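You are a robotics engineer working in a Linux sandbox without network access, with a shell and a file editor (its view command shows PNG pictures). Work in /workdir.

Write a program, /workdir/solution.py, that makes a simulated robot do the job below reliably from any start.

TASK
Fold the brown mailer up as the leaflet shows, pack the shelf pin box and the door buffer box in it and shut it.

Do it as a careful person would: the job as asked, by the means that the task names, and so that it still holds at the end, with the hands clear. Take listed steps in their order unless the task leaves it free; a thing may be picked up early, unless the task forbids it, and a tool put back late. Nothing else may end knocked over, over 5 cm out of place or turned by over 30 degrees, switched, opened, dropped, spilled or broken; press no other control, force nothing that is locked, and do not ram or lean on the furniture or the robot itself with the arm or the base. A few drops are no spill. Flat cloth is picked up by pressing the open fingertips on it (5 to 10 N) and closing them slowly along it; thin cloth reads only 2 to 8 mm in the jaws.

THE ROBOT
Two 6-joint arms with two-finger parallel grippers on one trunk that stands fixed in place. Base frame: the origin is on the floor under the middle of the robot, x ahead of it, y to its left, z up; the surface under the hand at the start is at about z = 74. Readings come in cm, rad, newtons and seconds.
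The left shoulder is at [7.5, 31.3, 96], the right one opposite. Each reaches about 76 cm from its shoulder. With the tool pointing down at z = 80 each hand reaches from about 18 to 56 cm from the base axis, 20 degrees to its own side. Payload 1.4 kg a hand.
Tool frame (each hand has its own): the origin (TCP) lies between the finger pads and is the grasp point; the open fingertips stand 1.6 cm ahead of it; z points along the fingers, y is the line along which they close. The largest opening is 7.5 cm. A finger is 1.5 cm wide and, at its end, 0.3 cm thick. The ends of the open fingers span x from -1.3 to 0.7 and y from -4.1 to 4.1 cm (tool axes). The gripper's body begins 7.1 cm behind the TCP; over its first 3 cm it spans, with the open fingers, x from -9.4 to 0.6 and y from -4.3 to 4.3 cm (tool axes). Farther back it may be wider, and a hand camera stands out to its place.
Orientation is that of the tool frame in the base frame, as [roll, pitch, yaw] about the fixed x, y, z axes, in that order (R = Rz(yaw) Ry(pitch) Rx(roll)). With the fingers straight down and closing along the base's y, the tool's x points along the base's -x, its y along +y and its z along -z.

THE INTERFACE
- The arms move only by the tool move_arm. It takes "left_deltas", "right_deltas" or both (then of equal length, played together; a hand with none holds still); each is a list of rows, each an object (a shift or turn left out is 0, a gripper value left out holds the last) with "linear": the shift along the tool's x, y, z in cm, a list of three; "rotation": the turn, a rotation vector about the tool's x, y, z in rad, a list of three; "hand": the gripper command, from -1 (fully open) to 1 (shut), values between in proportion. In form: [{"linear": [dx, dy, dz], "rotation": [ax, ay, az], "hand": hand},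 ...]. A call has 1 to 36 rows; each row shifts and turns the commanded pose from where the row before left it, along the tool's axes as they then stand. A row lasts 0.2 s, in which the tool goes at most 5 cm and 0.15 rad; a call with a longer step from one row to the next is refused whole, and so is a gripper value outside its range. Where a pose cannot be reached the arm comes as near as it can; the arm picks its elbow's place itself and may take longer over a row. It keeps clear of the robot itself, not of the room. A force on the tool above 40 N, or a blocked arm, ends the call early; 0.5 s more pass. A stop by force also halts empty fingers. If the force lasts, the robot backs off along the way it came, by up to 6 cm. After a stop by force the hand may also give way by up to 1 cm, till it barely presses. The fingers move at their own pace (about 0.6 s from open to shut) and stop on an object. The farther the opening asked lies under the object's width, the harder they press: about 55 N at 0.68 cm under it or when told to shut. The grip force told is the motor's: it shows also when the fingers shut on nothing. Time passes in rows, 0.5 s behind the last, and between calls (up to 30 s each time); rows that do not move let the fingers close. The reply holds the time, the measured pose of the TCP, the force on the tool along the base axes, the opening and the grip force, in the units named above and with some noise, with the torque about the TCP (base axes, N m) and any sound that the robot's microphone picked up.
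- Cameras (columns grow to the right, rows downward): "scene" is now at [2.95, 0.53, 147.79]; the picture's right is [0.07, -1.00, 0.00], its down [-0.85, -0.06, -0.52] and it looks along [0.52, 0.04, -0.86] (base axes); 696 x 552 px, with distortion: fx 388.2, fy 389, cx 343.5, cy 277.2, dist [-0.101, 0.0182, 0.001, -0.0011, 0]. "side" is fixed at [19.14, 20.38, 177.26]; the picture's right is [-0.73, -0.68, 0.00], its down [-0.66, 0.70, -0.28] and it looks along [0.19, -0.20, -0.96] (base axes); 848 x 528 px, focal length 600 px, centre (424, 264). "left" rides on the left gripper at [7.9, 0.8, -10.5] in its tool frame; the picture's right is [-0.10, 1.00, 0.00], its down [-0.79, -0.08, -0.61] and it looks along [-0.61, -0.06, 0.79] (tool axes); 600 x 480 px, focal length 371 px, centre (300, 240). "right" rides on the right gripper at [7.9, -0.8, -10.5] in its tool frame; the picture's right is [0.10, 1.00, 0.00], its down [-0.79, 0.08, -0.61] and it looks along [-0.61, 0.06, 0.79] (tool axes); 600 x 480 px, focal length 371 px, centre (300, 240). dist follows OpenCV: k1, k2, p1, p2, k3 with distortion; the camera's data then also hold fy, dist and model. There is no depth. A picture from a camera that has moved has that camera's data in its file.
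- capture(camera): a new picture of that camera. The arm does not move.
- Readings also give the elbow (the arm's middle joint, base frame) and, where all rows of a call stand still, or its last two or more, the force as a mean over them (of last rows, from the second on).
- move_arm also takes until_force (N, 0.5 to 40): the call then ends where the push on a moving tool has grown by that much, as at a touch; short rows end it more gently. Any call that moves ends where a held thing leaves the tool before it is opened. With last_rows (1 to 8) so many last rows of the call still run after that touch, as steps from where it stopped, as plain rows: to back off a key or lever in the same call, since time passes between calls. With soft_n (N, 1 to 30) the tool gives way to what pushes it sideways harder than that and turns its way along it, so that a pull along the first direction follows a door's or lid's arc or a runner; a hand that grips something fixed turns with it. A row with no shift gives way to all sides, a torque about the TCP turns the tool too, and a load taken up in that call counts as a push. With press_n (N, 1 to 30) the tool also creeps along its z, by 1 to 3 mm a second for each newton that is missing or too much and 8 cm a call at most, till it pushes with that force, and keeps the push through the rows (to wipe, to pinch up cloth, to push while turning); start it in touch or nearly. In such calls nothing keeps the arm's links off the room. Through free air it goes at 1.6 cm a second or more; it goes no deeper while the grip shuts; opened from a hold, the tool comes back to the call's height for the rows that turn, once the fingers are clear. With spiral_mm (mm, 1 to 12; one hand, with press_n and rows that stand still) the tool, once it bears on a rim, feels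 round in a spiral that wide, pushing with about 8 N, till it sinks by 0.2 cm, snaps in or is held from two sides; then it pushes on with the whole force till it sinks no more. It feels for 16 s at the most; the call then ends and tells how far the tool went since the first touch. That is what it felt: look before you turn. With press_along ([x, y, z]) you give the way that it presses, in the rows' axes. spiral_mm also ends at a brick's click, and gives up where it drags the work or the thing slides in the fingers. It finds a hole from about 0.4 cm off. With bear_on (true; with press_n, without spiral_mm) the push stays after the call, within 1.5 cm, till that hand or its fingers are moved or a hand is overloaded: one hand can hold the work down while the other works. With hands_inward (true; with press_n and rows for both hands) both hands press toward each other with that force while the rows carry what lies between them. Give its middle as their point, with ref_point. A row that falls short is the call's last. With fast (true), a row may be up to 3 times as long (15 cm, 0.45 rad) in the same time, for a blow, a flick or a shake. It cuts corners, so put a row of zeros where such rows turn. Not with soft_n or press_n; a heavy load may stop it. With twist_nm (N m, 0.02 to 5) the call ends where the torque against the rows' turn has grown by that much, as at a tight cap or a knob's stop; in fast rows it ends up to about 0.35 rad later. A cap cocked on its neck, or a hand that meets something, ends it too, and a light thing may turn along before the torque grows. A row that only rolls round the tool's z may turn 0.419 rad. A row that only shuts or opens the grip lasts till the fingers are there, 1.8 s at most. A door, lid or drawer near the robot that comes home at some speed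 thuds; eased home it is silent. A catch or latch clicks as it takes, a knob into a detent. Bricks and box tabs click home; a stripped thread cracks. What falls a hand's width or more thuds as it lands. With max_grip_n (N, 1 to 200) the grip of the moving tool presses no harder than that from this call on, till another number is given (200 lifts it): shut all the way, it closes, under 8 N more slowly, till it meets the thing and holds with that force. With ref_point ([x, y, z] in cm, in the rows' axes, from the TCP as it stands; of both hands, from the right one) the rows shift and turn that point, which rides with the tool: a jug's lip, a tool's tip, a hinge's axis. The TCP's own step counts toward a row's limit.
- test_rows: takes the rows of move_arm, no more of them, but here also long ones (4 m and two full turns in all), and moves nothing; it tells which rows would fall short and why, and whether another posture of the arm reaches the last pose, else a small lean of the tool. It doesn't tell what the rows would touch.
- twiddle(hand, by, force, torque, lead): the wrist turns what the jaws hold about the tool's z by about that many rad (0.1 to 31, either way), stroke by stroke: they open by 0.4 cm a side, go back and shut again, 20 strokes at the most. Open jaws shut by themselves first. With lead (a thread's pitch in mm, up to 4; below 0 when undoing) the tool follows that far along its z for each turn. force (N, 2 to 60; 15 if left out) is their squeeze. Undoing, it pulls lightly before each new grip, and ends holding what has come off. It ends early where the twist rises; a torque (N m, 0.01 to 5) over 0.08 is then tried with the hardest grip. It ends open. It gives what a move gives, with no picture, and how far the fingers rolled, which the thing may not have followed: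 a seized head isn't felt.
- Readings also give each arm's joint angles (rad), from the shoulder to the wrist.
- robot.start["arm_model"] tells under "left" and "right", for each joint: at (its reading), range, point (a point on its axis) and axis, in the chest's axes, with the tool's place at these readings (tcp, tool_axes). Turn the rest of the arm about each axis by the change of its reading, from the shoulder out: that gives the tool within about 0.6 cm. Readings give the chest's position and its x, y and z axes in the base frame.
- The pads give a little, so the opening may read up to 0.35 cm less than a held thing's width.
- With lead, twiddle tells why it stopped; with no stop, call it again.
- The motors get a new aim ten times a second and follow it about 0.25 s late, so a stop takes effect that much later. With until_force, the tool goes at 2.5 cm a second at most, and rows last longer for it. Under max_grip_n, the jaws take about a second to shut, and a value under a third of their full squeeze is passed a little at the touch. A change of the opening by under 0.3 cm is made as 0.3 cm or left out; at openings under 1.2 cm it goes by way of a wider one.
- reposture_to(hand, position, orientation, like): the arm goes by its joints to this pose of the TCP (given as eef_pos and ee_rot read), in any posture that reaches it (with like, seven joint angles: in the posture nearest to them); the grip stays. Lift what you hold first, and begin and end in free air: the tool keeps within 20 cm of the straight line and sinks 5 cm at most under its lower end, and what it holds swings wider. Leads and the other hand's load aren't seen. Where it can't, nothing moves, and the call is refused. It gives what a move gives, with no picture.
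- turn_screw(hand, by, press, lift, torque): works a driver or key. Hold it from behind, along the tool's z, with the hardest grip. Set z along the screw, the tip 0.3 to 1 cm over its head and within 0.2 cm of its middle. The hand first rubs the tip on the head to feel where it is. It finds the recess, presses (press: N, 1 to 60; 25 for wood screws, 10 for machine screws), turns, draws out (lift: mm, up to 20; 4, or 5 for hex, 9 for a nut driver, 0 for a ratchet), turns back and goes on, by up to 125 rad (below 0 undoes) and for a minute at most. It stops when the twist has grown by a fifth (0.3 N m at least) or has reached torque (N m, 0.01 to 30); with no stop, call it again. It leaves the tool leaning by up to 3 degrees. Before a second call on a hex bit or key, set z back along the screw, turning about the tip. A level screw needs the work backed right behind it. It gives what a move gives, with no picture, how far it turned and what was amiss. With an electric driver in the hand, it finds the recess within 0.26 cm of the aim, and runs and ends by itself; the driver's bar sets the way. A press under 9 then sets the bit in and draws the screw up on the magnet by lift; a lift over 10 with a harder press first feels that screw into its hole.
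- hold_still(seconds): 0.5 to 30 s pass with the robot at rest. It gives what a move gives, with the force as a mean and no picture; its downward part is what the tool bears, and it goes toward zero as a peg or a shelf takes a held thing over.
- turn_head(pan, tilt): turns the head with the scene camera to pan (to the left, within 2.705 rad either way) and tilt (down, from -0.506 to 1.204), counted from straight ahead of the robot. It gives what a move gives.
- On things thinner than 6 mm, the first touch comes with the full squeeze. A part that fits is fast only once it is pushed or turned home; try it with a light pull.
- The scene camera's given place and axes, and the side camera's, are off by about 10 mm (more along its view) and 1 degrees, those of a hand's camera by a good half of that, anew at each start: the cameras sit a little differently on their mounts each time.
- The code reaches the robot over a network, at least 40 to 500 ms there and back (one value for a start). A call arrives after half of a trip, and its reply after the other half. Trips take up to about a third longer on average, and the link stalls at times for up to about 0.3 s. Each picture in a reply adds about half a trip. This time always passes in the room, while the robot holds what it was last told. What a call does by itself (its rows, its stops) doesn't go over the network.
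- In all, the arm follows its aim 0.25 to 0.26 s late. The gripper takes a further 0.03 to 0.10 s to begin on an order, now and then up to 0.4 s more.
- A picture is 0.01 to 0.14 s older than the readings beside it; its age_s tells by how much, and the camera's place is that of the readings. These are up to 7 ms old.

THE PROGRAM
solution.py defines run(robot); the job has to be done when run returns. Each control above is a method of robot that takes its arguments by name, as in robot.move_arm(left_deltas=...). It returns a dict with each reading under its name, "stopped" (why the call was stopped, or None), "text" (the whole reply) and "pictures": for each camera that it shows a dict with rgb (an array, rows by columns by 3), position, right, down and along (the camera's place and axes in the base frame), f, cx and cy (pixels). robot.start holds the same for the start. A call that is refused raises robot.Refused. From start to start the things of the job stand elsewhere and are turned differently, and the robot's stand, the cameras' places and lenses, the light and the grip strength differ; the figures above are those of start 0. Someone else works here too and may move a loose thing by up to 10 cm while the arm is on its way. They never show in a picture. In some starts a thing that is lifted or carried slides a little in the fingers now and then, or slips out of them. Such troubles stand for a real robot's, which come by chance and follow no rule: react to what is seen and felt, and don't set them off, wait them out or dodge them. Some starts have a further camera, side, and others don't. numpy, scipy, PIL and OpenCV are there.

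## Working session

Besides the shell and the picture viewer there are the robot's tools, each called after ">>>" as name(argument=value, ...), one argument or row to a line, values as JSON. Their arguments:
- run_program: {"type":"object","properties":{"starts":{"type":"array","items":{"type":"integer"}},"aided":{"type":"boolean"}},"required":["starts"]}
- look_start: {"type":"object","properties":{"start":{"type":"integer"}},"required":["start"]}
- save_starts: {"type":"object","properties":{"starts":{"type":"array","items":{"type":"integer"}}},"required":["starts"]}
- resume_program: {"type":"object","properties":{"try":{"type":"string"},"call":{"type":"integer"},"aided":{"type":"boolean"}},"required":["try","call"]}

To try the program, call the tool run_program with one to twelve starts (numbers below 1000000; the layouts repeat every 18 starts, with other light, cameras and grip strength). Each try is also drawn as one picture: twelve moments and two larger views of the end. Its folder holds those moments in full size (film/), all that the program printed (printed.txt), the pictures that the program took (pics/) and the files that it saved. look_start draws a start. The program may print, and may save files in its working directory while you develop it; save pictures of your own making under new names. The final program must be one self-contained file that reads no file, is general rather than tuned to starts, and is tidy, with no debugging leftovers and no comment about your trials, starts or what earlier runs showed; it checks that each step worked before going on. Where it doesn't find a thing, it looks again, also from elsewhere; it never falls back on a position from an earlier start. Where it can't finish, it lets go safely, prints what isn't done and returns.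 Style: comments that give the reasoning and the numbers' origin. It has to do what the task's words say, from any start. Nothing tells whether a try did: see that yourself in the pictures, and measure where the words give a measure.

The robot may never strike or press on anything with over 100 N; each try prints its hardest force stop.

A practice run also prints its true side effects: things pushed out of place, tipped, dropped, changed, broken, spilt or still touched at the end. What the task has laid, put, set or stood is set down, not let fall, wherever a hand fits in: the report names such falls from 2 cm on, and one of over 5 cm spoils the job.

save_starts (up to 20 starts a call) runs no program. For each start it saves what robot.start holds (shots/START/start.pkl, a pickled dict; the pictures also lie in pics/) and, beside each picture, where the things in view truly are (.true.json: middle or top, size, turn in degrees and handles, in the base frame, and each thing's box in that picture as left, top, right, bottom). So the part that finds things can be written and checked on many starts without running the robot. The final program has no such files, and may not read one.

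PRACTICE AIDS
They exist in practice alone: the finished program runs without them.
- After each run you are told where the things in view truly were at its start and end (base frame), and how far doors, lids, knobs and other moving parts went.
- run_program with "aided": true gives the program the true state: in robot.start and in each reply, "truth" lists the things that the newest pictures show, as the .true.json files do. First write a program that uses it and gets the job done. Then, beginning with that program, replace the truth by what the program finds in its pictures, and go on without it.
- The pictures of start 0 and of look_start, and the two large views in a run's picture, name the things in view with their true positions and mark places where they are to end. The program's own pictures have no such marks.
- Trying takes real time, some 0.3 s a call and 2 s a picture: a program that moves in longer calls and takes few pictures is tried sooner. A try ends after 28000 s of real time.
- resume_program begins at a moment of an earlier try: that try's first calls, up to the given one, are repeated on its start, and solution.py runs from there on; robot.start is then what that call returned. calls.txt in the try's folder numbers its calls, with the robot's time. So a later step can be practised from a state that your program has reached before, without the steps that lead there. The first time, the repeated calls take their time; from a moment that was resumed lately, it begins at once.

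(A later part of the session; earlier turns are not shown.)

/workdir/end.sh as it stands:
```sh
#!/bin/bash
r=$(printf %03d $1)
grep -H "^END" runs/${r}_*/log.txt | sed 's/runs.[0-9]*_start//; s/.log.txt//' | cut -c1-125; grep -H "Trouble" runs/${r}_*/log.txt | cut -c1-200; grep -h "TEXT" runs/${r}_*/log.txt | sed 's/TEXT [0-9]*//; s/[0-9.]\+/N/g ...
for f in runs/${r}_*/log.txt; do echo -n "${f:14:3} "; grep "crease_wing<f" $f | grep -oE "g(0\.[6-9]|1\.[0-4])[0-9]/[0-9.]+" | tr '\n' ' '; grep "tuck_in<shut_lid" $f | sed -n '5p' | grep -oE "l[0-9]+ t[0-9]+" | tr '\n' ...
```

>>> run_program(
  starts=[632,633,637,638,702,703,708,709,712,715,717,719],
  aided=true,
)

```text
start 632: the program ran to its end; ended at 1187 s after 422 calls; force stops 1, the hardest at 40 N; side effects: none; picture: runs/094_start632/film.png
truly, at the start (base frame, cm): brown mailer middle [31.2, -2.2, 74.1], turned -110.0 degrees; shelf pin box middle [52.4, 49.0, 74.9], turned -168.0 degrees; brown mailer inside top [31.6, -2.3, 74.3], turned -110.0 degrees; door buffer box middle [55.1, -27.5, 74.9], turned -85.0 degrees; brown mailer back wall middle [40.5, -5.5, 74.1], turned to -0.0 degrees (shut 90.0, open 0.0); brown mailer right outer wall middle [26.5, -15.4, 74.1], turned to 0.0 degrees (shut 90.0, open 0.0); brown mailer right back ear middle [35.8, -18.2, 74.1], turned to 0.0 degrees (shut 90.0, open 0.0); brown mailer right wall top middle [25.3, -18.7, 74.1], turned to 0.0 degrees (shut 90.0, open 0.0); brown mailer front wall middle [22.0, 1.1, 74.1], turned to 0.0 degrees (shut 90.0, open 0.0); brown mailer right front ear middle [17.6, -11.7, 74.1], turned to -0.0 degrees (shut 90.0, open 0.0); brown mailer right inner wall middle [24.2, -21.9, 74.1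], turned to 0.0 degrees (shut 90.0, open 0.0); brown mailer lid middle [49.5, -8.7, 74.1], turned to -0.0 degrees (shut 90.0, open 0.0); brown mailer right lid wing middle [45.6, -20.2, 74.1], turned to 0.0 degrees (shut 90.0, open 0.0); brown mailer left outer wall middle [35.9, 11.0, 74.1], turned to 0.0 degrees (shut 90.0, open 0.0); brown mailer left back ear middle [44.9, 7.2, 74.1], turned to 0.0 degrees (shut 90.0, open 0.0); brown mailer left front ear middle [26.6, 13.7, 74.1], turned to -0.0 degrees (shut 90.0, open 0.0)
truly, at the end (base frame, cm): brown mailer middle [43.0, -0.5, 74.1], turned -89.0 degrees; shelf pin box middle [43.3, 3.5, 75.2], turned -179.0 degrees; brown mailer inside top [43.4, -0.5, 74.3], turned -89.0 degrees; door buffer box middle [43.4, -4.8, 75.2], turned 1.0 degrees
truly, parts that move: brown mailer back wall turns from 90 (shut) to 0 (open) degrees: -0 at the start, -0 to 140.5 on the way, 91 at the end; brown mailer right outer wall turns from 90 (shut) to 0 (open) degrees: 0 at the start, 0 to 90.4 on the way, 89.6 at the end; brown mailer right back ear turns from 90 (shut) to 0 (open) degrees: 0 at the start, -11.7 to 150.7 on the way, 89.6 at the end; brown mailer right wall top turns from 90 (shut) to 0 (open) degrees: 0 at the start, -0.1 to 99.4 on the way, 88.6 at the end; brown mailer front wall turns from 90 (shut) to 0 (open) degrees: 0 at the start, 0 to 145.4 on the way, 89.3 at the end; brown mailer right front ear turns from 90 (shut) to 0 (open) degrees: -0 at the start, -25.1 to 151.5 on the way, 89.6 at the end; brown mailer right inner wall turns from 90 (shut) to 0 (open) degrees: 0 at the start, 0 to 111.4 on the way, 90.7 at the end; brown mailer lid turns from 90 (shut) to 0 (open) degrees: -0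 at the start, -75.4 to 91 on the way, 91 at the end
Trouble while trying to fold the right side over and click it home: stopped in row 20 (left hand): the force on the tool passed its limit at 40 N (the readings are from after the stop); the commanded pose is now the measured one

start 633: the program ran to its end; ended at 1138 s after 397 calls; force stops 0; side effects: none; picture: runs/094_start633/film.png
truly, at the start (base frame, cm): brown mailer middle [44.5, 13.1, 74.1], turned -78.0 degrees; shelf pin box middle [53.0, 47.8, 74.9], turned 116.0 degrees; brown mailer inside top [44.9, 13.2, 74.3], turned -78.0 degrees; door buffer box middle [44.9, -29.7, 74.9], turned -117.0 degrees; brown mailer left inner wall middle [40.2, 33.6, 74.1], turned to 0.0 degrees (shut 90.0, open 0.0); brown mailer left wall top middle [40.9, 30.2, 74.1], turned to 0.0 degrees (shut 90.0, open 0.0); brown mailer left front ear middle [32.3, 24.3, 74.1], turned to -0.0 degrees (shut 90.0, open 0.0); brown mailer left outer wall middle [41.6, 26.8, 74.1], turned to 0.0 degrees (shut 90.0, open 0.0); brown mailer left back ear middle [51.2, 28.3, 74.1], turned to 0.0 degrees (shut 90.0, open 0.0); brown mailer right inner wall middle [48.9, -7.4, 74.1], turned to 0.0 degrees (shut 90.0, open 0.0)
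truly, at the end (base frame, cm): brown mailer middle [41.6, 0.2, 74.1], turned -89.0 degrees; shelf pin box middle [42.0, 4.6, 75.2], turned -180.0 degrees; brown mailer inside top [42.0, 0.2, 74.3], turned -89.0 degrees; door buffer box middle [42.1, -3.9, 75.2], turned -179.0 degrees; brown mailer left wall top middle [41.4, 10.7, 80.5], turned to 90.2 degrees (shut 90.0, open 0.0); brown mailer left front ear middle [37.7, 10.6, 77.2], turned to 89.6 degrees (shut 90.0, open 0.0)
truly, parts that move: brown mailer left inner wall turns from 90 (shut) to 0 (open) degrees: 0 at the start, 0 to 106.4 on the way, 89.2 at the end; brown mailer left wall top turns from 90 (shut) to 0 (open) degrees: 0 at the start, -0.1 to 99.3 on the way, 90.2 at the end; brown mailer left front ear turns from 90 (shut) to 0 (open) degrees: -0 at the start, -18.4 to 156.1 on the way, 89.6 at the end; brown mailer left outer wall turns from 90 (shut) to 0 (open) degrees: 0 at the start, 0 to 90.4 on the way, 89.6 at the end; brown mailer left back ear turns from 90 (shut) to 0 (open) degrees: 0 at the start, -12.7 to 156.2 on the way, 89.6 at the end; brown mailer right inner wall turns from 90 (shut) to 0 (open) degrees: 0 at the start, 0 to 105.4 on the way, 87.4 at the end; brown mailer front wall turns from 90 (shut) to 0 (open) degrees: 0 at the start, 0 to 142.9 on the way, 89.2 at the end; brown mailer back wall turns from 90 (shut) to 0 (open) degrees: -0 at the start, -0 to 141 on the way, 91.1 at the end

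start 637: the program ran to its end; ended at 1058 s after 390 calls; force stops 0; side effects: none; picture: runs/094_start637/film.png
truly, at the start (base frame, cm): brown mailer middle [27.5, -1.4, 74.1], turned -115.0 degrees; shelf pin box middle [29.2, 27.7, 74.9], turned -56.0 degrees; brown mailer inside top [27.9, -1.6, 74.3], turned -115.0 degrees; door buffer box middle [51.0, -36.2, 74.9], turned -132.0 degrees; brown mailer left outer wall middle [33.4, 11.3, 74.1], turned to 0.0 degrees (shut 90.0, open 0.0); brown mailer left wall top middle [34.8, 14.4, 74.1], turned to 0.0 degrees (shut 90.0, open 0.0); brown mailer right lid wing middle [40.2, -20.6, 74.1], turned to 0.0 degrees (shut 90.0, open 0.0); brown mailer right back ear middle [30.6, -17.7, 74.1], turned to 0.0 degrees (shut 90.0, open 0.0); brown mailer left front ear middle [24.4, 14.9, 74.1], turned to -0.0 degrees (shut 90.0, open 0.0); brown mailer left inner wall middle [36.3, 17.5, 74.1], turned to 0.0 degrees (shut 90.0, open 0.0); brown mailer back wall middle [36.4, -5.6, 74.1], turned to -0.0 degrees (shut 90.0, open 0.0); brown mailer lid middle [45.1, -9.6, 74.1], turned to -0.0 degrees (shut 90.0, open 0.0); brown mailer left back ear middle [41.9, 6.7, 74.1], turned to 0.0 degrees (shut 90.0, open 0.0); brown mailer right outer wall middle [21.6, -14.1, 74.1], turned to 0.0 degrees (shut 90.0, open 0.0); brown mailer front wall middle [18.6, 2.7, 74.1], turned to 0.0 degrees (shut 90.0, open 0.0); brown mailer right wall top middle [20.2, -17.3, 74.1], turned to 0.0 degrees (shut 90.0, open 0.0)
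truly, at the end (base frame, cm): brown mailer middle [42.2, 1.1, 74.1], turned -83.0 degrees; shelf pin box middle [42.1, 5.2, 75.2], turned 7.0 degrees; brown mailer inside top [42.6, 1.2, 74.3], turned -83.0 degrees; door buffer box middle [42.9, -2.9, 75.2], turned -173.0 degrees; brown mailer left wall top middle [40.9, 11.6, 80.4], turned to 91.0 degrees (shut 90.0, open 0.0)
truly, parts that move: brown mailer left outer wall turns from 90 (shut) to 0 (open) degrees: 0 at the start, 0 to 90.4 on the way, 89.6 at the end; brown mailer left wall top turns from 90 (shut) to 0 (open) degrees: 0 at the start, -0.1 to 99.1 on the way, 91 at the end; brown mailer right lid wing turns from 90 (shut) to 0 (open) degrees: 0 at the start, 0 to 166.4 on the way, 91.5 at the end; brown mailer right back ear turns from 90 (shut) to 0 (open) degrees: 0 at the start, -21.5 to 155 on the way, 89.6 at the end; brown mailer left front ear turns from 90 (shut) to 0 (open) degrees: -0 at the start, -27.9 to 160.1 on the way, 89.6 at the end; brown mailer left inner wall turns from 90 (shut) to 0 (open) degrees: 0 at the start, 0 to 107.5 on the way, 88.3 at the end; brown mailer back wall turns from 90 (shut) to 0 (open) degrees: -0 at the start, -0 to 144.1 on the way, 91 at the end; brown mailer lid turns from 90 (shut) to 0 (open) degrees: -0 at the start, -79.8 to 91 on the way, 91 at the end

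start 638: the program ran to its end; ended at 1174 s after 406 calls; force stops 0; side effects: none; picture: runs/094_start638/film.png
truly, at the start (base frame, cm): brown mailer middle [41.6, 3.1, 74.1], turned -67.0 degrees; shelf pin box middle [49.6, 35.2, 74.9], turned 164.0 degrees; brown mailer inside top [41.9, 3.3, 74.3], turned -67.0 degrees; door buffer box middle [35.9, -30.4, 74.9], turned 176.0 degrees; brown mailer right front ear middle [37.9, -13.1, 74.1], turned to -0.0 degrees (shut 90.0, open 0.0); brown mailer right wall top middle [48.4, -13.0, 74.1], turned to 0.0 degrees (shut 90.0, open 0.0); brown mailer right outer wall middle [47.0, -9.8, 74.1], turned to 0.0 degrees (shut 90.0, open 0.0); brown mailer right inner wall middle [49.7, -16.1, 74.1], turned to 0.0 degrees (shut 90.0, open 0.0); brown mailer front wall middle [32.6, -0.7, 74.1], turned to 0.0 degrees (shut 90.0, open 0.0); brown mailer right back ear middle [55.7, -5.5, 74.1], turned to 0.0 degrees (shut 90.0, open 0.0); brown mailer back wall middle [50.6, 7.0, 74.1], turned to -0.0 degrees (shut 90.0, open 0.0); brown mailer left front ear middle [27.4, 11.8, 74.1], turned to -0.0 degrees (shut 90.0, open 0.0); brown mailer left outer wall middle [36.1, 16.0, 74.1], turned to 0.0 degrees (shut 90.0, open 0.0); brown mailer right lid wing middle [64.3, -0.3, 74.1], turned to 0.0 degrees (shut 90.0, open 0.0); brown mailer left inner wall middle [33.4, 22.4, 74.1], turned to 0.0 degrees (shut 90.0, open 0.0); brown mailer left wall top middle [34.8, 19.2, 74.1], turned to 0.0 degrees (shut 90.0, open 0.0)
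truly, at the end (base frame, cm): brown mailer middle [42.0, 2.0, 74.1], turned -82.0 degrees; shelf pin box middle [41.8, 6.4, 75.2], turned -173.0 degrees; brown mailer inside top [42.4, 2.1, 74.3], turned -82.0 degrees; door buffer box middle [42.8, -2.1, 75.2], turned -172.0 degrees; brown mailer left wall top middle [40.6, 12.5, 80.5], turned to 89.4 degrees (shut 90.0, open 0.0); brown mailer left front ear middle [36.9, 12.0, 77.2], turned to 89.6 degrees (shut 90.0, open 0.0)
truly, parts that move: brown mailer right front ear turns from 90 (shut) to 0 (open) degrees: -0 at the start, -25.4 to 150.4 on the way, 89.6 at the end; brown mailer right wall top turns from 90 (shut) to 0 (open) degrees: 0 at the start, -0.1 to 98 on the way, 90.2 at the end; brown mailer right outer wall turns from 90 (shut) to 0 (open) degrees: 0 at the start, 0 to 90.4 on the way, 89.6 at the end; brown mailer right inner wall turns from 90 (shut) to 0 (open) degrees: 0 at the start, 0 to 105.6 on the way, 89.1 at the end; brown mailer front wall turns from 90 (shut) to 0 (open) degrees: 0 at the start, 0 to 145.5 on the way, 89.3 at the end; brown mailer right back ear turns from 90 (shut) to 0 (open) degrees: 0 at the start, -22.5 to 158.2 on the way, 89.6 at the end; brown mailer back wall turns from 90 (shut) to 0 (open) degrees: -0 at the start, -0 to 144.4 on the way, 91.1 at the end; brown mailer left front ear turns from 90 (shut) to 0 (open) degrees: -0 at the start, -25.4 to 151.5 on the way, 89.6 at the end
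Trouble while trying to fold in the lid's left wing: stopped in row 5 (left hand): the held thing left the tool; the commanded pose is now the measured one

start 702: the program ran to its end; ended at 1019 s after 388 calls; force stops 0; side effects: none; picture: runs/094_start702/film.png
truly, at the start (base frame, cm): brown mailer middle [31.7, 6.2, 74.1], turned -125.0 degrees; shelf pin box middle [38.4, 38.9, 74.9], turned 140.0 degrees; brown mailer inside top [32.0, 5.9, 74.3], turned -125.0 degrees; door buffer box middle [43.2, -28.3, 74.9], turned 30.0 degrees; brown mailer left front ear middle [31.5, 22.8, 74.1], turned to -0.0 degrees (shut 90.0, open 0.0); brown mailer left outer wall middle [39.7, 17.7, 74.1], turned to 0.0 degrees (shut 90.0, open 0.0); brown mailer left wall top middle [41.7, 20.5, 74.1], turned to 0.0 degrees (shut 90.0, open 0.0); brown mailer left inner wall middle [43.7, 23.3, 74.1], turned to 0.0 degrees (shut 90.0, open 0.0); brown mailer front wall middle [23.7, 11.8, 74.1], turned to 0.0 degrees (shut 90.0, open 0.0); brown mailer left back ear middle [47.3, 11.7, 74.1], turned to 0.0 degrees (shut 90.0, open 0.0); brown mailer back wall middle [39.7, 0.6, 74.1], turned to -0.0 degrees (shut 90.0, open 0.0); brown mailer right front ear middle [16.0, 0.6, 74.1], turned to -0.0 degrees (shut 90.0, open 0.0); brown mailer left lid wing middle [54.7, 4.9, 74.1], turned to 0.0 degrees (shut 90.0, open 0.0); brown mailer right outer wall middle [23.7, -5.3, 74.1], turned to 0.0 degrees (shut 90.0, open 0.0); brown mailer lid middle [47.6, -4.9, 74.1], turned to -0.0 degrees (shut 90.0, open 0.0); brown mailer right lid wing middle [40.9, -14.9, 74.1], turned to 0.0 degrees (shut 90.0, open 0.0)
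truly, at the end (base frame, cm): brown mailer middle [41.5, -1.6, 74.1], turned -92.0 degrees; shelf pin box middle [42.1, 2.1, 75.2], turned 177.0 degrees; brown mailer inside top [41.9, -1.6, 74.3], turned -92.0 degrees; door buffer box middle [41.6, -6.1, 75.2], turned -2.0 degrees
truly, parts that move: brown mailer left front ear turns from 90 (shut) to 0 (open) degrees: -0 at the start, -20.6 to 159.4 on the way, 89.6 at the end; brown mailer left outer wall turns from 90 (shut) to 0 (open) degrees: 0 at the start, 0 to 90.4 on the way, 89.6 at the end; brown mailer left wall top turns from 90 (shut) to 0 (open) degrees: 0 at the start, -0.1 to 99.2 on the way, 90.9 at the end; brown mailer left inner wall turns from 90 (shut) to 0 (open) degrees: 0 at the start, 0 to 106.4 on the way, 88.5 at the end; brown mailer front wall turns from 90 (shut) to 0 (open) degrees: 0 at the start, 0 to 143.7 on the way, 89.3 at the end; brown mailer left back ear turns from 90 (shut) to 0 (open) degrees: 0 at the start, -14 to 157 on the way, 89.6 at the end; brown mailer back wall turns from 90 (shut) to 0 (open) degrees: -0 at the start, -0 to 141.6 on the way, 91.1 at the end; brown mailer right front ear turns from 90 (shut) to 0 (open) degrees: -0 at the start, -20.6 to 150.3 on the way, 89.6 at the end

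start 703: the program ran to its end; ended at 1034 s after 400 calls; force stops 0; side effects: none; picture: runs/094_start703/film.png
truly, at the start (base frame, cm): brown mailer middle [28.6, 3.6, 74.1], turned -65.0 degrees; shelf pin box middle [39.4, 36.8, 74.9], turned -160.0 degrees; brown mailer inside top [28.9, 3.8, 74.3], turned -65.0 degrees; door buffer box middle [43.1, -24.3, 74.9], turned 171.0 degrees; brown mailer left back ear middle [31.5, 19.9, 74.1], turned to 0.0 degrees (shut 90.0, open 0.0); brown mailer left lid wing middle [41.1, 22.9, 74.1], turned to 0.0 degrees (shut 90.0, open 0.0); brown mailer back wall middle [37.4, 7.8, 74.1], turned to -0.0 degrees (shut 90.0, open 0.0); brown mailer lid middle [46.1, 11.9, 74.1], turned to -0.0 degrees (shut 90.0, open 0.0); brown mailer left outer wall middle [22.6, 16.3, 74.1], turned to 0.0 degrees (shut 90.0, open 0.0); brown mailer left wall top middle [21.1, 19.4, 74.1], turned to 0.0 degrees (shut 90.0, open 0.0); brown mailer left inner wall middle [19.6, 22.5, 74.1], turned to 0.0 degrees (shut 90.0, open 0.0); brown mailer tuck flap middle [54.5, 15.9, 74.1], turned to -0.0 degrees (shut 90.0, open 0.0); brown mailer right lid wing middle [51.4, 1.1, 74.1], turned to 0.0 degrees (shut 90.0, open 0.0); brown mailer right back ear middle [43.1, -4.4, 74.1], turned to 0.0 degrees (shut 90.0, open 0.0); brown mailer front wall middle [19.7, -0.6, 74.1], turned to 0.0 degrees (shut 90.0, open 0.0); brown mailer right outer wall middle [34.5, -9.0, 74.1], turned to 0.0 degrees (shut 90.0, open 0.0)
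truly, at the end (base frame, cm): brown mailer middle [40.5, 0.0, 74.1], turned -83.0 degrees; shelf pin box middle [40.3, 3.6, 75.2], turned -174.0 degrees; brown mailer inside top [40.8, 0.0, 74.3], turned -83.0 degrees; door buffer box middle [41.5, -3.7, 75.2], turned -174.0 degrees; brown mailer left wall top middle [39.3, 10.4, 80.4], turned to 93.6 degrees (shut 90.0, open 0.0); brown mailer right front ear middle [38.0, -10.9, 77.2], turned to 89.6 degrees (shut 90.0, open 0.0); brown mailer right wall top middle [41.6, -10.5, 80.4], turned to 93.5 degrees (shut 90.0, open 0.0)
truly, parts that move: brown mailer left back ear turns from 90 (shut) to 0 (open) degrees: 0 at the start, -18.1 to 157 on the way, 89.6 at the end; brown mailer left lid wing turns from 90 (shut) to 0 (open) degrees: 0 at the start, 0 to 169 on the way, 93 at the end; brown mailer back wall turns from 90 (shut) to 0 (open) degrees: -0 at the start, -0 to 142.8 on the way, 91 at the end; brown mailer lid turns from 90 (shut) to 0 (open) degrees: -0 at the start, -77.9 to 91.1 on the way, 91.1 at the end; brown mailer left outer wall turns from 90 (shut) to 0 (open) degrees: 0 at the start, 0 to 90.4 on the way, 89.6 at the end; brown mailer left wall top turns from 90 (shut) to 0 (open) degrees: 0 at the start, -0.1 to 99.2 on the way, 93.6 at the end; brown mailer left inner wall turns from 90 (shut) to 0 (open) degrees: 0 at the start, 0 to 104.6 on the way, 85.7 at the end; brown mailer tuck flap turns from 90 (shut) to 0 (open) degrees: -0 at the start, -1.4 to 113.7 on the way, 88.5 at the end

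start 708: the program ran to its end; ended at 1116 s after 425 calls; force stops 0; side effects: none; picture: runs/094_start708/film.png
truly, at the start (base frame, cm): brown mailer middle [43.3, -4.9, 74.1], turned 108.0 degrees; shelf pin box middle [27.4, 28.9, 74.9], turned 1.0 degrees; brown mailer inside top [42.9, -5.0, 74.3], turned 108.0 degrees; door buffer box middle [62.9, -28.6, 74.9], turned -90.0 degrees; brown mailer right inner wall middle [36.8, 15.0, 74.1], turned to 0.0 degrees (shut 90.0, open 0.0); brown mailer right wall top middle [37.9, 11.7, 74.1], turned to 0.0 degrees (shut 90.0, open 0.0); brown mailer right back ear middle [29.9, 4.9, 74.1], turned to 0.0 degrees (shut 90.0, open 0.0); brown mailer right outer wall middle [39.0, 8.4, 74.1], turned to 0.0 degrees (shut 90.0, open 0.0); brown mailer right lid wing middle [20.9, 0.5, 74.1], turned to 0.0 degrees (shut 90.0, open 0.0); brown mailer right front ear middle [48.3, 10.9, 74.1], turned to -0.0 degrees (shut 90.0, open 0.0); brown mailer back wall middle [34.0, -7.9, 74.1], turned to -0.0 degrees (shut 90.0, open 0.0); brown mailer lid middle [24.8, -10.9, 74.1], turned to 0.0 degrees (shut 90.0, open 0.0); brown mailer front wall middle [52.6, -1.8, 74.1], turned to 0.0 degrees (shut 90.0, open 0.0); brown mailer left lid wing middle [28.4, -22.4, 74.1], turned to 0.0 degrees (shut 90.0, open 0.0); brown mailer tuck flap middle [16.0, -13.8, 74.1], turned to -0.0 degrees (shut 90.0, open 0.0); brown mailer left back ear middle [38.3, -20.7, 74.1], turned to 0.0 degrees (shut 90.0, open 0.0)
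truly, at the end (base frame, cm): brown mailer middle [40.8, -0.5, 74.1], turned -88.0 degrees; shelf pin box middle [41.2, 3.6, 75.2], turned 1.0 degrees; brown mailer inside top [41.2, -0.4, 74.3], turned -88.0 degrees; door buffer box middle [41.0, -4.9, 75.2], turned 2.0 degrees; brown mailer left wall top middle [40.4, 10.0, 80.5], turned to 89.7 degrees (shut 90.0, open 0.0); brown mailer left front ear middle [36.7, 9.9, 77.2], turned to 89.6 degrees (shut 90.0, open 0.0)
truly, parts that move: brown mailer right inner wall turns from 90 (shut) to 0 (open) degrees: 0 at the start, 0 to 106.7 on the way, 89.6 at the end; brown mailer right wall top turns from 90 (shut) to 0 (open) degrees: 0 at the start, -0.1 to 98.8 on the way, 89.8 at the end; brown mailer right back ear turns from 90 (shut) to 0 (open) degrees: 0 at the start, -9.1 to 146.8 on the way, 89.6 at the end; brown mailer right outer wall turns from 90 (shut) to 0 (open) degrees: 0 at the start, 0 to 90.4 on the way, 89.6 at the end; brown mailer right lid wing turns from 90 (shut) to 0 (open) degrees: 0 at the start, 0 to 164.9 on the way, 90.5 at the end; brown mailer right front ear turns from 90 (shut) to 0 (open) degrees: -0 at the start, -23.9 to 150.3 on the way, 89.6 at the end; brown mailer back wall turns from 90 (shut) to 0 (open) degrees: -0 at the start, -0 to 139.2 on the way, 91.1 at the end; brown mailer lid turns from 90 (shut) to 0 (open) degrees: 0 at the start, -75.1 to 91 on the way, 91 at the end

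start 709: the program ran to its end; ended at 1075 s after 398 calls; force stops 0; side effects: none; picture: runs/094_start709/film.png
truly, at the start (base frame, cm): brown mailer middle [27.5, -1.4, 74.1], turned -115.0 degrees; shelf pin box middle [29.2, 27.7, 74.9], turned -56.0 degrees; brown mailer inside top [27.9, -1.6, 74.3], turned -115.0 degrees; door buffer box middle [51.0, -36.2, 74.9], turned -132.0 degrees; brown mailer left outer wall middle [33.4, 11.3, 74.1], turned to 0.0 degrees (shut 90.0, open 0.0); brown mailer left wall top middle [34.8, 14.4, 74.1], turned to 0.0 degrees (shut 90.0, open 0.0); brown mailer right lid wing middle [40.2, -20.6, 74.1], turned to 0.0 degrees (shut 90.0, open 0.0); brown mailer right back ear middle [30.6, -17.7, 74.1], turned to 0.0 degrees (shut 90.0, open 0.0); brown mailer left front ear middle [24.4, 14.9, 74.1], turned to -0.0 degrees (shut 90.0, open 0.0); brown mailer left inner wall middle [36.3, 17.5, 74.1], turned to 0.0 degrees (shut 90.0, open 0.0); brown mailer back wall middle [36.4, -5.6, 74.1], turned to -0.0 degrees (shut 90.0, open 0.0); brown mailer lid middle [45.1, -9.6, 74.1], turned to -0.0 degrees (shut 90.0, open 0.0); brown mailer left back ear middle [41.9, 6.7, 74.1], turned to 0.0 degrees (shut 90.0, open 0.0); brown mailer right outer wall middle [21.6, -14.1, 74.1], turned to 0.0 degrees (shut 90.0, open 0.0); brown mailer front wall middle [18.6, 2.7, 74.1], turned to 0.0 degrees (shut 90.0, open 0.0); brown mailer right wall top middle [20.2, -17.3, 74.1], turned to 0.0 degrees (shut 90.0, open 0.0)
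truly, at the end (base frame, cm): brown mailer middle [42.9, 1.1, 74.1], turned -84.0 degrees; shelf pin box middle [42.9, 4.8, 75.2], turned 5.0 degrees; brown mailer inside top [43.3, 1.1, 74.3], turned -84.0 degrees; door buffer box middle [43.7, -3.2, 75.2], turned -174.0 degrees
truly, parts that move: brown mailer left outer wall turns from 90 (shut) to 0 (open) degrees: 0 at the start, 0 to 90.4 on the way, 89.6 at the end; brown mailer left wall top turns from 90 (shut) to 0 (open) degrees: 0 at the start, -0.1 to 99.1 on the way, 92.4 at the end; brown mailer right lid wing turns from 90 (shut) to 0 (open) degrees: 0 at the start, 0 to 165.1 on the way, 91.2 at the end; brown mailer right back ear turns from 90 (shut) to 0 (open) degrees: 0 at the start, -14.7 to 153.3 on the way, 89.6 at the end; brown mailer left front ear turns from 90 (shut) to 0 (open) degrees: -0 at the start, -25.8 to 160 on the way, 89.6 at the end; brown mailer left inner wall turns from 90 (shut) to 0 (open) degrees: 0 at the start, 0 to 106.6 on the way, 86.9 at the end; brown mailer back wall turns from 90 (shut) to 0 (open) degrees: -0 at the start, -0 to 141.9 on the way, 91.1 at the end; brown mailer lid turns from 90 (shut) to 0 (open) degrees: -0 at the start, -77.6 to 90.9 on the way, 90.9 at the end

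start 712: the program ran to its end; ended at 1043 s after 399 calls; force stops 0; side effects: none; picture: runs/094_start712/film.png
truly, at the start (base frame, cm): brown mailer middle [42.7, 14.4, 74.1], turned -114.0 degrees; shelf pin box middle [60.9, 42.1, 74.9], turned 161.0 degrees; brown mailer inside top [43.1, 14.3, 74.3], turned -114.0 degrees; door buffer box middle [36.4, -20.1, 74.9], turned 111.0 degrees; brown mailer right inner wall middle [34.2, -4.7, 74.1], turned to 0.0 degrees (shut 90.0, open 0.0); brown mailer right wall top middle [35.6, -1.6, 74.1], turned to 0.0 degrees (shut 90.0, open 0.0); brown mailer front wall middle [33.8, 18.4, 74.1], turned to 0.0 degrees (shut 90.0, open 0.0); brown mailer left front ear middle [39.4, 30.7, 74.1], turned to -0.0 degrees (shut 90.0, open 0.0); brown mailer right front ear middle [28.4, 6.0, 74.1], turned to -0.0 degrees (shut 90.0, open 0.0); brown mailer right outer wall middle [37.0, 1.6, 74.1], turned to 0.0 degrees (shut 90.0, open 0.0); brown mailer right back ear middle [46.1, -1.8, 74.1], turned to 0.0 degrees (shut 90.0, open 0.0); brown mailer left outer wall middle [48.4, 27.2, 74.1], turned to 0.0 degrees (shut 90.0, open 0.0); brown mailer left wall top middle [49.8, 30.4, 74.1], turned to 0.0 degrees (shut 90.0, open 0.0); brown mailer left inner wall middle [51.2, 33.5, 74.1], turned to 0.0 degrees (shut 90.0, open 0.0); brown mailer back wall middle [51.7, 10.4, 74.1], turned to -0.0 degrees (shut 90.0, open 0.0); brown mailer right lid wing middle [55.7, -4.6, 74.1], turned to 0.0 degrees (shut 90.0, open 0.0)
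truly, at the end (base frame, cm): brown mailer middle [40.6, 0.2, 74.1], turned -86.0 degrees; shelf pin box middle [40.7, 4.0, 75.2], turned -177.0 degrees; door buffer box middle [41.2, -4.0, 75.2], turned -177.0 degrees; brown mailer left wall top middle [39.8, 10.7, 80.4], turned to 93.3 degrees (shut 90.0, open 0.0); brown mailer left front ear middle [36.1, 10.4, 77.2], turned to 89.6 degrees (shut 90.0, open 0.0)
truly, parts that move: brown mailer right inner wall turns from 90 (shut) to 0 (open) degrees: 0 at the start, -0.1 to 107.1 on the way, 89.5 at the end; brown mailer right wall top turns from 90 (shut) to 0 (open) degrees: 0 at the start, -0.1 to 99.2 on the way, 89.9 at the end; brown mailer front wall turns from 90 (shut) to 0 (open) degrees: 0 at the start, 0 to 144.1 on the way, 89.2 at the end; brown mailer left front ear turns from 90 (shut) to 0 (open) degrees: -0 at the start, -21.7 to 161.4 on the way, 89.6 at the end; brown mailer right front ear turns from 90 (shut) to 0 (open) degrees: -0 at the start, -21.7 to 147.1 on the way, 89.6 at the end; brown mailer right outer wall turns from 90 (shut) to 0 (open) degrees: 0 at the start, 0 to 90.4 on the way, 89.6 at the end; brown mailer right back ear turns from 90 (shut) to 0 (open) degrees: 0 at the start, -14.2 to 149.5 on the way, 89.6 at the end; brown mailer left outer wall turns from 90 (shut) to 0 (open) degrees: 0 at the start, 0 to 90.5 on the way, 89.6 at the end

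start 715: the program ran to its end; ended at 1018 s after 379 calls; force stops 0; side effects: none; picture: runs/094_start715/film.png
truly, at the start (base frame, cm): brown mailer middle [24.9, 1.6, 74.1], turned -78.0 degrees; shelf pin box middle [59.4, 39.4, 74.9], turned 70.0 degrees; brown mailer inside top [25.3, 1.7, 74.3], turned -78.0 degrees; door buffer box middle [47.2, -44.2, 74.9], turned 169.0 degrees; brown mailer right inner wall middle [29.2, -18.8, 74.1], turned to 0.0 degrees (shut 90.0, open 0.0); brown mailer right wall top middle [28.5, -15.5, 74.1], turned to 0.0 degrees (shut 90.0, open 0.0); brown mailer left inner wall middle [20.6, 22.1, 74.1], turned to 0.0 degrees (shut 90.0, open 0.0); brown mailer right front ear middle [18.2, -13.5, 74.1], turned to -0.0 degrees (shut 90.0, open 0.0); brown mailer left wall top middle [21.3, 18.8, 74.1], turned to 0.0 degrees (shut 90.0, open 0.0); brown mailer left back ear middle [31.6, 16.8, 74.1], turned to 0.0 degrees (shut 90.0, open 0.0); brown mailer right outer wall middle [27.8, -12.1, 74.1], turned to 0.0 degrees (shut 90.0, open 0.0); brown mailer left lid wing middle [41.6, 17.5, 74.1], turned to 0.0 degrees (shut 90.0, open 0.0); brown mailer left outer wall middle [22.0, 15.3, 74.1], turned to 0.0 degrees (shut 90.0, open 0.0)
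truly, at the end (base frame, cm): brown mailer middle [41.4, 1.3, 74.1], turned -84.0 degrees; shelf pin box middle [41.2, 5.7, 75.2], turned 6.0 degrees; brown mailer inside top [41.8, 1.4, 74.3], turned -84.0 degrees; door buffer box middle [42.1, -2.8, 75.2], turned -173.0 degrees; brown mailer left wall top middle [40.3, 11.8, 80.4], turned to 90.4 degrees (shut 90.0, open 0.0)
truly, parts that move: brown mailer right inner wall turns from 90 (shut) to 0 (open) degrees: 0 at the start, 0 to 109.3 on the way, 89.1 at the end; brown mailer right wall top turns from 90 (shut) to 0 (open) degrees: 0 at the start, -0.1 to 98.8 on the way, 90.3 at the end; brown mailer left inner wall turns from 90 (shut) to 0 (open) degrees: 0 at the start, 0 to 109 on the way, 88.9 at the end; brown mailer right front ear turns from 90 (shut) to 0 (open) degrees: -0 at the start, -24.7 to 150.6 on the way, 89.6 at the end; brown mailer left wall top turns from 90 (shut) to 0 (open) degrees: 0 at the start, 0 to 99.2 on the way, 90.4 at the end; brown mailer left back ear turns from 90 (shut) to 0 (open) degrees: 0 at the start, -21.2 to 152.8 on the way, 89.6 at the end; brown mailer right outer wall turns from 90 (shut) to 0 (open) degrees: 0 at the start, 0 to 90.4 on the way, 89.6 at the end; brown mailer left lid wing turns from 90 (shut) to 0 (open) degrees: 0 at the start, 0 to 163.5 on the way, 90.4 at the end

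start 717: the program ran to its end; ended at 1093 s after 396 calls; force stops 0; side effects: none; picture: runs/094_start717/film.png
truly, at the start (base frame, cm): brown mailer middle [25.6, -3.6, 74.1], turned -101.0 degrees; shelf pin box middle [40.7, 26.9, 74.9], turned 158.0 degrees; brown mailer inside top [26.0, -3.7, 74.3], turned -101.0 degrees; door buffer box middle [54.3, -32.7, 74.9], turned 11.0 degrees; brown mailer left outer wall middle [28.3, 10.1, 74.1], turned to 0.0 degrees (shut 90.0, open 0.0); brown mailer left wall top middle [29.0, 13.6, 74.1], turned to 0.0 degrees (shut 90.0, open 0.0); brown mailer left back ear middle [37.7, 7.8, 74.1], turned to 0.0 degrees (shut 90.0, open 0.0); brown mailer left inner wall middle [29.6, 16.9, 74.1], turned to 0.0 degrees (shut 90.0, open 0.0); brown mailer left front ear middle [18.7, 11.5, 74.1], turned to -0.0 degrees (shut 90.0, open 0.0); brown mailer back wall middle [35.2, -5.5, 74.1], turned to -0.0 degrees (shut 90.0, open 0.0); brown mailer left lid wing middle [47.2, 4.5, 74.1], turned to 0.0 degrees (shut 90.0, open 0.0); brown mailer front wall middle [16.0, -1.7, 74.1], turned to 0.0 degrees (shut 90.0, open 0.0); brown mailer lid middle [44.7, -7.3, 74.1], turned to -0.0 degrees (shut 90.0, open 0.0); brown mailer right back ear middle [32.5, -18.7, 74.1], turned to 0.0 degrees (shut 90.0, open 0.0); brown mailer right outer wall middle [22.9, -17.3, 74.1], turned to 0.0 degrees (shut 90.0, open 0.0); brown mailer tuck flap middle [53.8, -9.1, 74.1], turned to -0.0 degrees (shut 90.0, open 0.0)
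truly, at the end (base frame, cm): brown mailer middle [41.2, 1.4, 74.1], turned -82.0 degrees; shelf pin box middle [41.0, 5.5, 75.2], turned -172.0 degrees; brown mailer inside top [41.6, 1.5, 74.3], turned -82.0 degrees; door buffer box middle [41.9, -2.9, 75.2], turned 8.0 degrees; brown mailer left wall top middle [39.7, 11.8, 80.5], turned to 89.9 degrees (shut 90.0, open 0.0); brown mailer left front ear middle [36.0, 11.3, 77.2], turned to 89.6 degrees (shut 90.0, open 0.0)
truly, parts that move: brown mailer left outer wall turns from 90 (shut) to 0 (open) degrees: 0 at the start, 0 to 90.4 on the way, 89.6 at the end; brown mailer left wall top turns from 90 (shut) to 0 (open) degrees: 0 at the start, -0.1 to 99.2 on the way, 89.9 at the end; brown mailer left back ear turns from 90 (shut) to 0 (open) degrees: 0 at the start, -13.5 to 151.4 on the way, 89.6 at the end; brown mailer left inner wall turns from 90 (shut) to 0 (open) degrees: 0 at the start, 0 to 109.1 on the way, 89.5 at the end; brown mailer left front ear turns from 90 (shut) to 0 (open) degrees: -0 at the start, -24.5 to 159.8 on the way, 89.6 at the end; brown mailer back wall turns from 90 (shut) to 0 (open) degrees: -0 at the start, -0 to 141.3 on the way, 91.1 at the end; brown mailer left lid wing turns from 90 (shut) to 0 (open) degrees: 0 at the start, 0 to 164.4 on the way, 91.1 at the end; brown mailer front wall turns from 90 (shut) to 0 (open) degrees: 0 at the start, 0 to 145.2 on the way, 89.3 at the end

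start 719: the program ran to its end; ended at 1172 s after 405 calls; force stops 0; side effects: none; picture: runs/094_start719/film.png
truly, at the start (base frame, cm): brown mailer middle [31.5, -2.2, 74.1], turned -59.0 degrees; shelf pin box middle [46.4, 26.7, 74.9], turned -2.0 degrees; brown mailer inside top [31.8, -2.0, 74.3], turned -59.0 degrees; door buffer box middle [64.1, -38.9, 74.9], turned -102.0 degrees; brown mailer left back ear middle [32.9, 14.4, 74.1], turned to 0.0 degrees (shut 90.0, open 0.0); brown mailer left outer wall middle [24.3, 9.9, 74.1], turned to 0.0 degrees (shut 90.0, open 0.0); brown mailer left wall top middle [22.5, 12.9, 74.1], turned to 0.0 degrees (shut 90.0, open 0.0); brown mailer back wall middle [39.9, 2.8, 74.1], turned to -0.0 degrees (shut 90.0, open 0.0); brown mailer left inner wall middle [20.8, 15.8, 74.1], turned to 0.0 degrees (shut 90.0, open 0.0); brown mailer left lid wing middle [42.2, 18.2, 74.1], turned to 0.0 degrees (shut 90.0, open 0.0); brown mailer lid middle [48.2, 7.7, 74.1], turned to -0.0 degrees (shut 90.0, open 0.0); brown mailer left front ear middle [16.3, 4.5, 74.1], turned to -0.0 degrees (shut 90.0, open 0.0); brown mailer front wall middle [23.0, -7.2, 74.1], turned to 0.0 degrees (shut 90.0, open 0.0); brown mailer right back ear middle [46.6, -8.8, 74.1], turned to 0.0 degrees (shut 90.0, open 0.0); brown mailer tuck flap middle [56.2, 12.5, 74.1], turned to -0.0 degrees (shut 90.0, open 0.0); brown mailer right outer wall middle [38.6, -14.2, 74.1], turned to 0.0 degrees (shut 90.0, open 0.0)
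truly, at the end (base frame, cm): brown mailer middle [42.6, 0.5, 74.1], turned -87.0 degrees; shelf pin box middle [42.4, 4.2, 75.2], turned 3.0 degrees; brown mailer inside top [43.0, 0.5, 74.3], turned -87.0 degrees; door buffer box middle [43.1, -3.7, 75.2], turned 3.0 degrees; brown mailer left wall top middle [42.0, 11.0, 80.4], turned to 92.0 degrees (shut 90.0, open 0.0); brown mailer left front ear middle [38.4, 10.8, 77.2], turned to 89.6 degrees (shut 90.0, open 0.0)
truly, parts that move: brown mailer left back ear turns from 90 (shut) to 0 (open) degrees: 0 at the start, -3.1 to 155.1 on the way, 89.6 at the end; brown mailer left outer wall turns from 90 (shut) to 0 (open) degrees: 0 at the start, 0 to 90.4 on the way, 89.6 at the end; brown mailer left wall top turns from 90 (shut) to 0 (open) degrees: 0 at the start, -0.1 to 99 on the way, 92 at the end; brown mailer back wall turns from 90 (shut) to 0 (open) degrees: -0 at the start, -0 to 136 on the way, 91.1 at the end; brown mailer left inner wall turns from 90 (shut) to 0 (open) degrees: 0 at the start, 0 to 109.6 on the way, 87.3 at the end; brown mailer left lid wing turns from 90 (shut) to 0 (open) degrees: 0 at the start, 0 to 164.2 on the way, 90.7 at the end; brown mailer lid turns from 90 (shut) to 0 (open) degrees: -0 at the start, -71.6 to 90.9 on the way, 90.9 at the end; brown mailer left front ear turns from 90 (shut) to 0 (open) degrees: -0 at the start, -13.4 to 161.1 on the way, 89.6 at the end
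```

```bash
cd /workdir && ./end.sh 94; cat exp/devlib.py
```

```text
632:END [] #422 t1187 T 43.0 -0.5 -89 f89 b91 l91 t89 E90,90,90,90 L90,92,88 R90,89,91 W92,93 s[43.3, 3.5, 75.2]-179 d[43.4, 
633:END [] #397 t1138 T 41.6 0.2 -89 f89 b91 l90 t90 E90,90,90,90 L90,90,89 R90,92,87 W92,93 s[42.0, 4.6, 75.2]-180 d[42.1, -
637:END [] #390 t1058 T 42.2 1.1 -83 f89 b91 l91 t88 E90,90,90,90 L90,91,88 R90,91,88 W92,92 s[42.1, 5.2, 75.2]7 d[42.9, -2.9
638:END [] #406 t1174 T 42.0 2.0 -82 f89 b91 l91 t89 E90,90,90,90 L90,89,90 R90,90,89 W92,93 s[41.8, 6.4, 75.2]-173 d[42.8, -
702:END [] #388 t1019 T 41.5 -1.6 -92 f89 b91 l91 t89 E90,90,90,90 L90,91,88 R90,90,90 W91,91 s[42.1, 2.1, 75.2]177 d[41.6, -
703:END [] #400 t1034 T 40.5 0.0 -83 f89 b91 l91 t88 E90,90,90,90 L90,94,86 R90,94,86 W93,94 s[40.3, 3.6, 75.2]-174 d[41.5, -
708:END [] #425 t1116 T 40.8 -0.5 -88 f89 b91 l91 t89 E90,90,90,90 L90,90,90 R90,90,90 W90,90 s[41.2, 3.6, 75.2]1 d[41.0, -4.
709:END [] #398 t1075 T 42.9 1.1 -84 f89 b91 l91 t89 E90,90,90,90 L90,92,87 R90,90,89 W92,91 s[42.9, 4.8, 75.2]5 d[43.7, -3.2
712:END [] #399 t1043 T 40.6 0.2 -86 f89 b91 l90 t89 E90,90,90,90 L90,93,86 R90,90,90 W92,91 s[40.7, 4.0, 75.2]-177 d[41.2, -
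715:END [] #379 t1018 T 41.4 1.3 -84 f89 b91 l91 t88 E90,90,90,90 L90,90,89 R90,90,89 W90,92 s[41.2, 5.7, 75.2]6 d[42.1, -2.8
717:END [] #396 t1093 T 41.2 1.4 -82 f89 b91 l91 t89 E90,90,90,90 L90,90,90 R90,90,89 W91,90 s[41.0, 5.5, 75.2]-172 d[41.9, -
719:END [] #405 t1172 T 42.6 0.5 -87 f89 b91 l91 t89 E90,90,90,90 L90,92,87 R90,89,90 W91,93 s[42.4, 4.2, 75.2]3 d[43.1, -3.7
runs/094_start632/log.txt:Trouble while trying to fold the right side over and click it home: stopped in row 20 (left hand): the force on the tool passed its limit at 40 N (the readings are from after
runs/094_start638/log.txt:Trouble while trying to fold in the lid's left wing: stopped in row 5 (left hand): the held thing left the tool; the commanded pose is now the measured one
     24     heard: click, click
      2     the right forearm leant on something, up to N N
      1     stopped in row N (left hand): the held thing left the tool; the commanded pose is now the measured one
      1     stopped in row N (left hand): the force on the tool passed its limit at N N (the readings are from after the stop); the commanded pose is now the measured one
632 g0.97/1.6 g0.98/1.8 l75 t101 53.9(52.5) 75.8(74.7) 89.2(91.0) 
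633 g0.99/2.1 g0.96/1.8 l70 t102 53.2(51.9) 70.8(69.5) 90.7(89.7) 
637 g0.98/1.9 g0.94/2.1 l76 t100 53.7(52.9) 76.5(76.1) 88.6(91.0) 
638 g0.92/2.0 g0.99/1.8 l74 t101 53.5(52.4) 75.2(74.0) 89.3(91.0) 
702 g1.04/1.1 g0.93/2.1 l67 t103 53.4(52.3) 68.4(67.3) 88.4(90.9) 
703 g0.91/1.5 g0.87/1.4 l74 t101 54.4(53.7) 75.3(74.4) 88.6(91.1) 
708 g0.98/1.7 g0.94/1.8 l72 t102 53.2(52.5) 72.1(71.9) 84.9(91.0) 
709 g1.02/1.3 g1.00/2.2 l70 t102 53.6(52.8) 71.2(70.3) 88.8(90.9) 
712 g0.96/1.6 g1.00/2.1 l68 t103 52.5(51.4) 68.9(67.8) 90.1(90.3) 
715 g1.03/1.9 g0.95/2.1 l74 t102 53.5(52.6) 75.1(74.0) 88.8(91.0) 
717 g1.03/2.1 g1.06/2.2 l74 t101 53.8(53.0) 74.3(73.6) 85.4(91.0) 
719 g1.00/1.8 g0.90/1.6 l70 t103 52.4(51.5) 71.4(70.5) 88.8(90.9) 

# ---- development only
import pickle, builtins, sys
np.set_printoptions(precision=2, suppress=True, linewidth=170)
LOG=open('log.txt','w',buffering=1)
def print(*a,**k):
    builtins.print(*a,**k,file=LOG)
    if str(a[0]).startswith(('Trouble','Not done','The mailer')): builtins.print(*a)
TRUTH={}; TRIES=3
SHORT={'front wall':'front','back wall':'back','tuck flap':'tuck','outer wall':'outer','wall top':'rim','inner wall':'inner','lid wing':'wing'}
class Spy:
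    def __init__(s,r): s.r=r; s.start=r.start; s.n=0; s.Refused=r.Refused; s.note(r.start)
    def note(s,rep):
        for t in rep.get('truth',[]) or []:
            n=t['name'].replace('brown mailer ','')
            for a,b in SHORT.items(): n=n.replace(a,b)
            TRUTH[n]=t
        extra=[l for l in rep['text'].split('\n') if not l.startswith(('clock','left_','right_','chest','head pan','left joints','right joints','truth','stops so far'))]
        if extra and 'left_eef_pos' in rep and s.n: print('   TEXT',s.n,' '.join(extra)[:170])
        return rep
    def __getattr__(s,k):
        def f(**kw):
            s.n+=1; return s.note(getattr(s.r,k)(**kw))
        return f
def tshape():
    m=TRUTH['brown mailer']
    return dict(x=m['centre'][0],y=m['centre'][1],yaw=m['yaw'],**{k:v['now'] for k,v in TRUTH.items() if 'now' in v})
def fmt(s):
    g=lambda k:'%.0f'%s.get(k,0); o='%.1f %.1f %.0f'%(s['x'],s['y'],s['yaw'])
    for k in ('front','back','lid','tuck'):
        if abs(s.get(k,0))>1.5: o+=' '+k[0]+g(k)
    for tag,ks in (('E',[f'{h} {w} ear' for h in HANDS for w in('front','back')]),('L',['left outer','left rim','left inner']),('R',['right outer','right rim','right inner']),('W',['left wing','right wing'])):
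        if max(abs(s.get(k,0)) for k in ks)>1.5: o+=' '+tag+','.join(map(g,ks))
    return o
def tr():
    if 'brown mailer' not in TRUTH: return ''
    m=TRUTH['brown mailer']
    return 'T '+fmt(tshape())+(' tilt%s'%m['tilt'] if m.get('tilt',0)>1 else '')
def tit(): return ' '.join('%s%s%.0f%s'%(n[0],TRUTH[n]['centre'],TRUTH[n]['yaw'],' tilt%s'%TRUTH[n]['tilt'] if TRUTH[n].get('tilt',0)>3 else '') for n in ITEMS if n in TRUTH)
JOB=[None]; STATES={}; LOOKS=[]
def keep(rig):
    job=JOB[0]
    STATES[rig.robot.n]=pickle.dumps(dict(zero={h:rig.arms[h].zero for h in HANDS},mounts=rig.mounts,aim=rig.aim,guess=rig.guess,
        goal={h:vars(g) for h,g in rig.goal.items()},job={k:v for k,v in vars(job).items() if k!='rig'},truth=TRUTH))
def save():
    pickle.dump(STATES,open('state.pkl','wb')); pickle.dump(LOOKS,open('looks.pkl','wb'))
def caller():
    f=sys._getframe(2); ch=[]
    while f and f.f_code.co_name not in('work','run'):
        if f.f_code.co_name not in('move','move_together','travel','<lambda>'): ch.append(f.f_code.co_name)
        f=f.f_back
    return '<'.join(ch[:2])
def hand_line(job,h):
    rig=job.rig
    if 'yaw' not in job.shape: return h[0]
    R=placements(job.shape)['base'][0]; f=lambda v,d=1:','.join('%.*f'%(d,x) for x in v)
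    return '%s %s e%s F%s g%.2f'%(h[0],f(job.tip(h)),f(R.T@(rig.pose(h).tip-rig.goal[h].tip)),f(R.T@vec(*rig.reading[h+'_wrist_force']),0),rig.opening(h))+'/%.1f'%rig.grip(h)
def st(job,h,tag=''): keep(job.rig); print('#%d'%job.rig.robot.n,tag,hand_line(job,h),tr())
_play,_wait,_look,_jlook=Rig.play,Rig.wait,Rig.look,Job.look
def _kept(rig,tracks,**k):
    who=caller()
    try: _play(rig,tracks,**k)
    finally:
        keep(rig); it=any(w in who for w in ('item','pack','hover','carry','ease_in','set_down'))
        print('#%d'%rig.robot.n,who,' '.join(hand_line(JOB[0],h) for h in tracks),'|',tit() if it else tr())
def _waited(rig,s): _wait(rig,s); keep(rig); print('#%d'%rig.robot.n,'wait',s,'|',tr())
def _looked(rig,camera):
    v=_look(rig,camera); LOOKS.append(dict(n=rig.robot.n,camera=camera,who=caller(),png=cv2.imencode('.jpg',v.rgb.astype(np.uint8),[1,97])[1],hidden=np.packbits(v.hidden>0),
        view={k:x for k,x in vars(v).items() if k not in('rgb','warmth','hidden')},shape=dict(JOB[0].shape),truth=dict(TRUTH))); return v
def _jlooked(job,*a,**k):
    v=_jlook(job,*a,**k); print('  LOOK',fmt(job.shape),'|',tr()); return v
Rig.play,Rig.wait,Rig.look,Job.look=_kept,_waited,_looked,_jlooked
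_insp=Job.inspect
def _inspected(job,h,x,z,g): _insp(job,h,x,z,g); print('  INSPECT',' '.join('%s %.1f(%.1f)'%(c,job.shape[c],tshape().get(c,0)) for c in g[0]))
Job.inspect=_inspected
_fi=find_item
def find_item(*a):
    r=_fi(*a); print('  ITEM',a[1][:5],r and (np.round(r.top,1).tolist(),round(r.yaw),r.whole),'|',tit()); return r
def marked(what,step):
    def f(job):
        job.rig.wait(.5); print('STEP',what,'#%d'%job.rig.robot.n,'t%.0f'%job.rig.reading['clock'],tr(),tit())
        try: step(job)
        finally: save()
    return what,f
def begin(robot):
    JOB[0]=Job(Rig(Spy(robot))); return JOB[0]
def resume(robot):
    """job as it stood at call RESUME_CALL of an earlier try"""
    if 'RESUME_STATE' not in globals(): return begin(robot)
    d=pickle.loads(RESUME_STATE); TRUTH.update(d['truth'])
    rig=Rig(Spy(robot)); rig.robot.n=RESUME_CALL
    for h in HANDS: rig.arms[h].zero=d['zero'][h]
    rig.mounts=d['mounts']; rig.aim=d['aim']; rig.guess=d['guess']; rig.goal={h:Pose(**g) for h,g in d['goal'].items()}
    job=JOB[0]=Job(rig); vars(job).update(d['job'])
    return job
def steps(job,a=0,b=99,tries=TRIES):
    left=work(job,[marked(*s) for s in STEPS[a:b]],tries)
    job.rig.wait(.5); print('END',left,'#%d'%job.rig.robot.n,'t%.0f'%job.rig.reading['clock'],tr(),tit()); save()
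```

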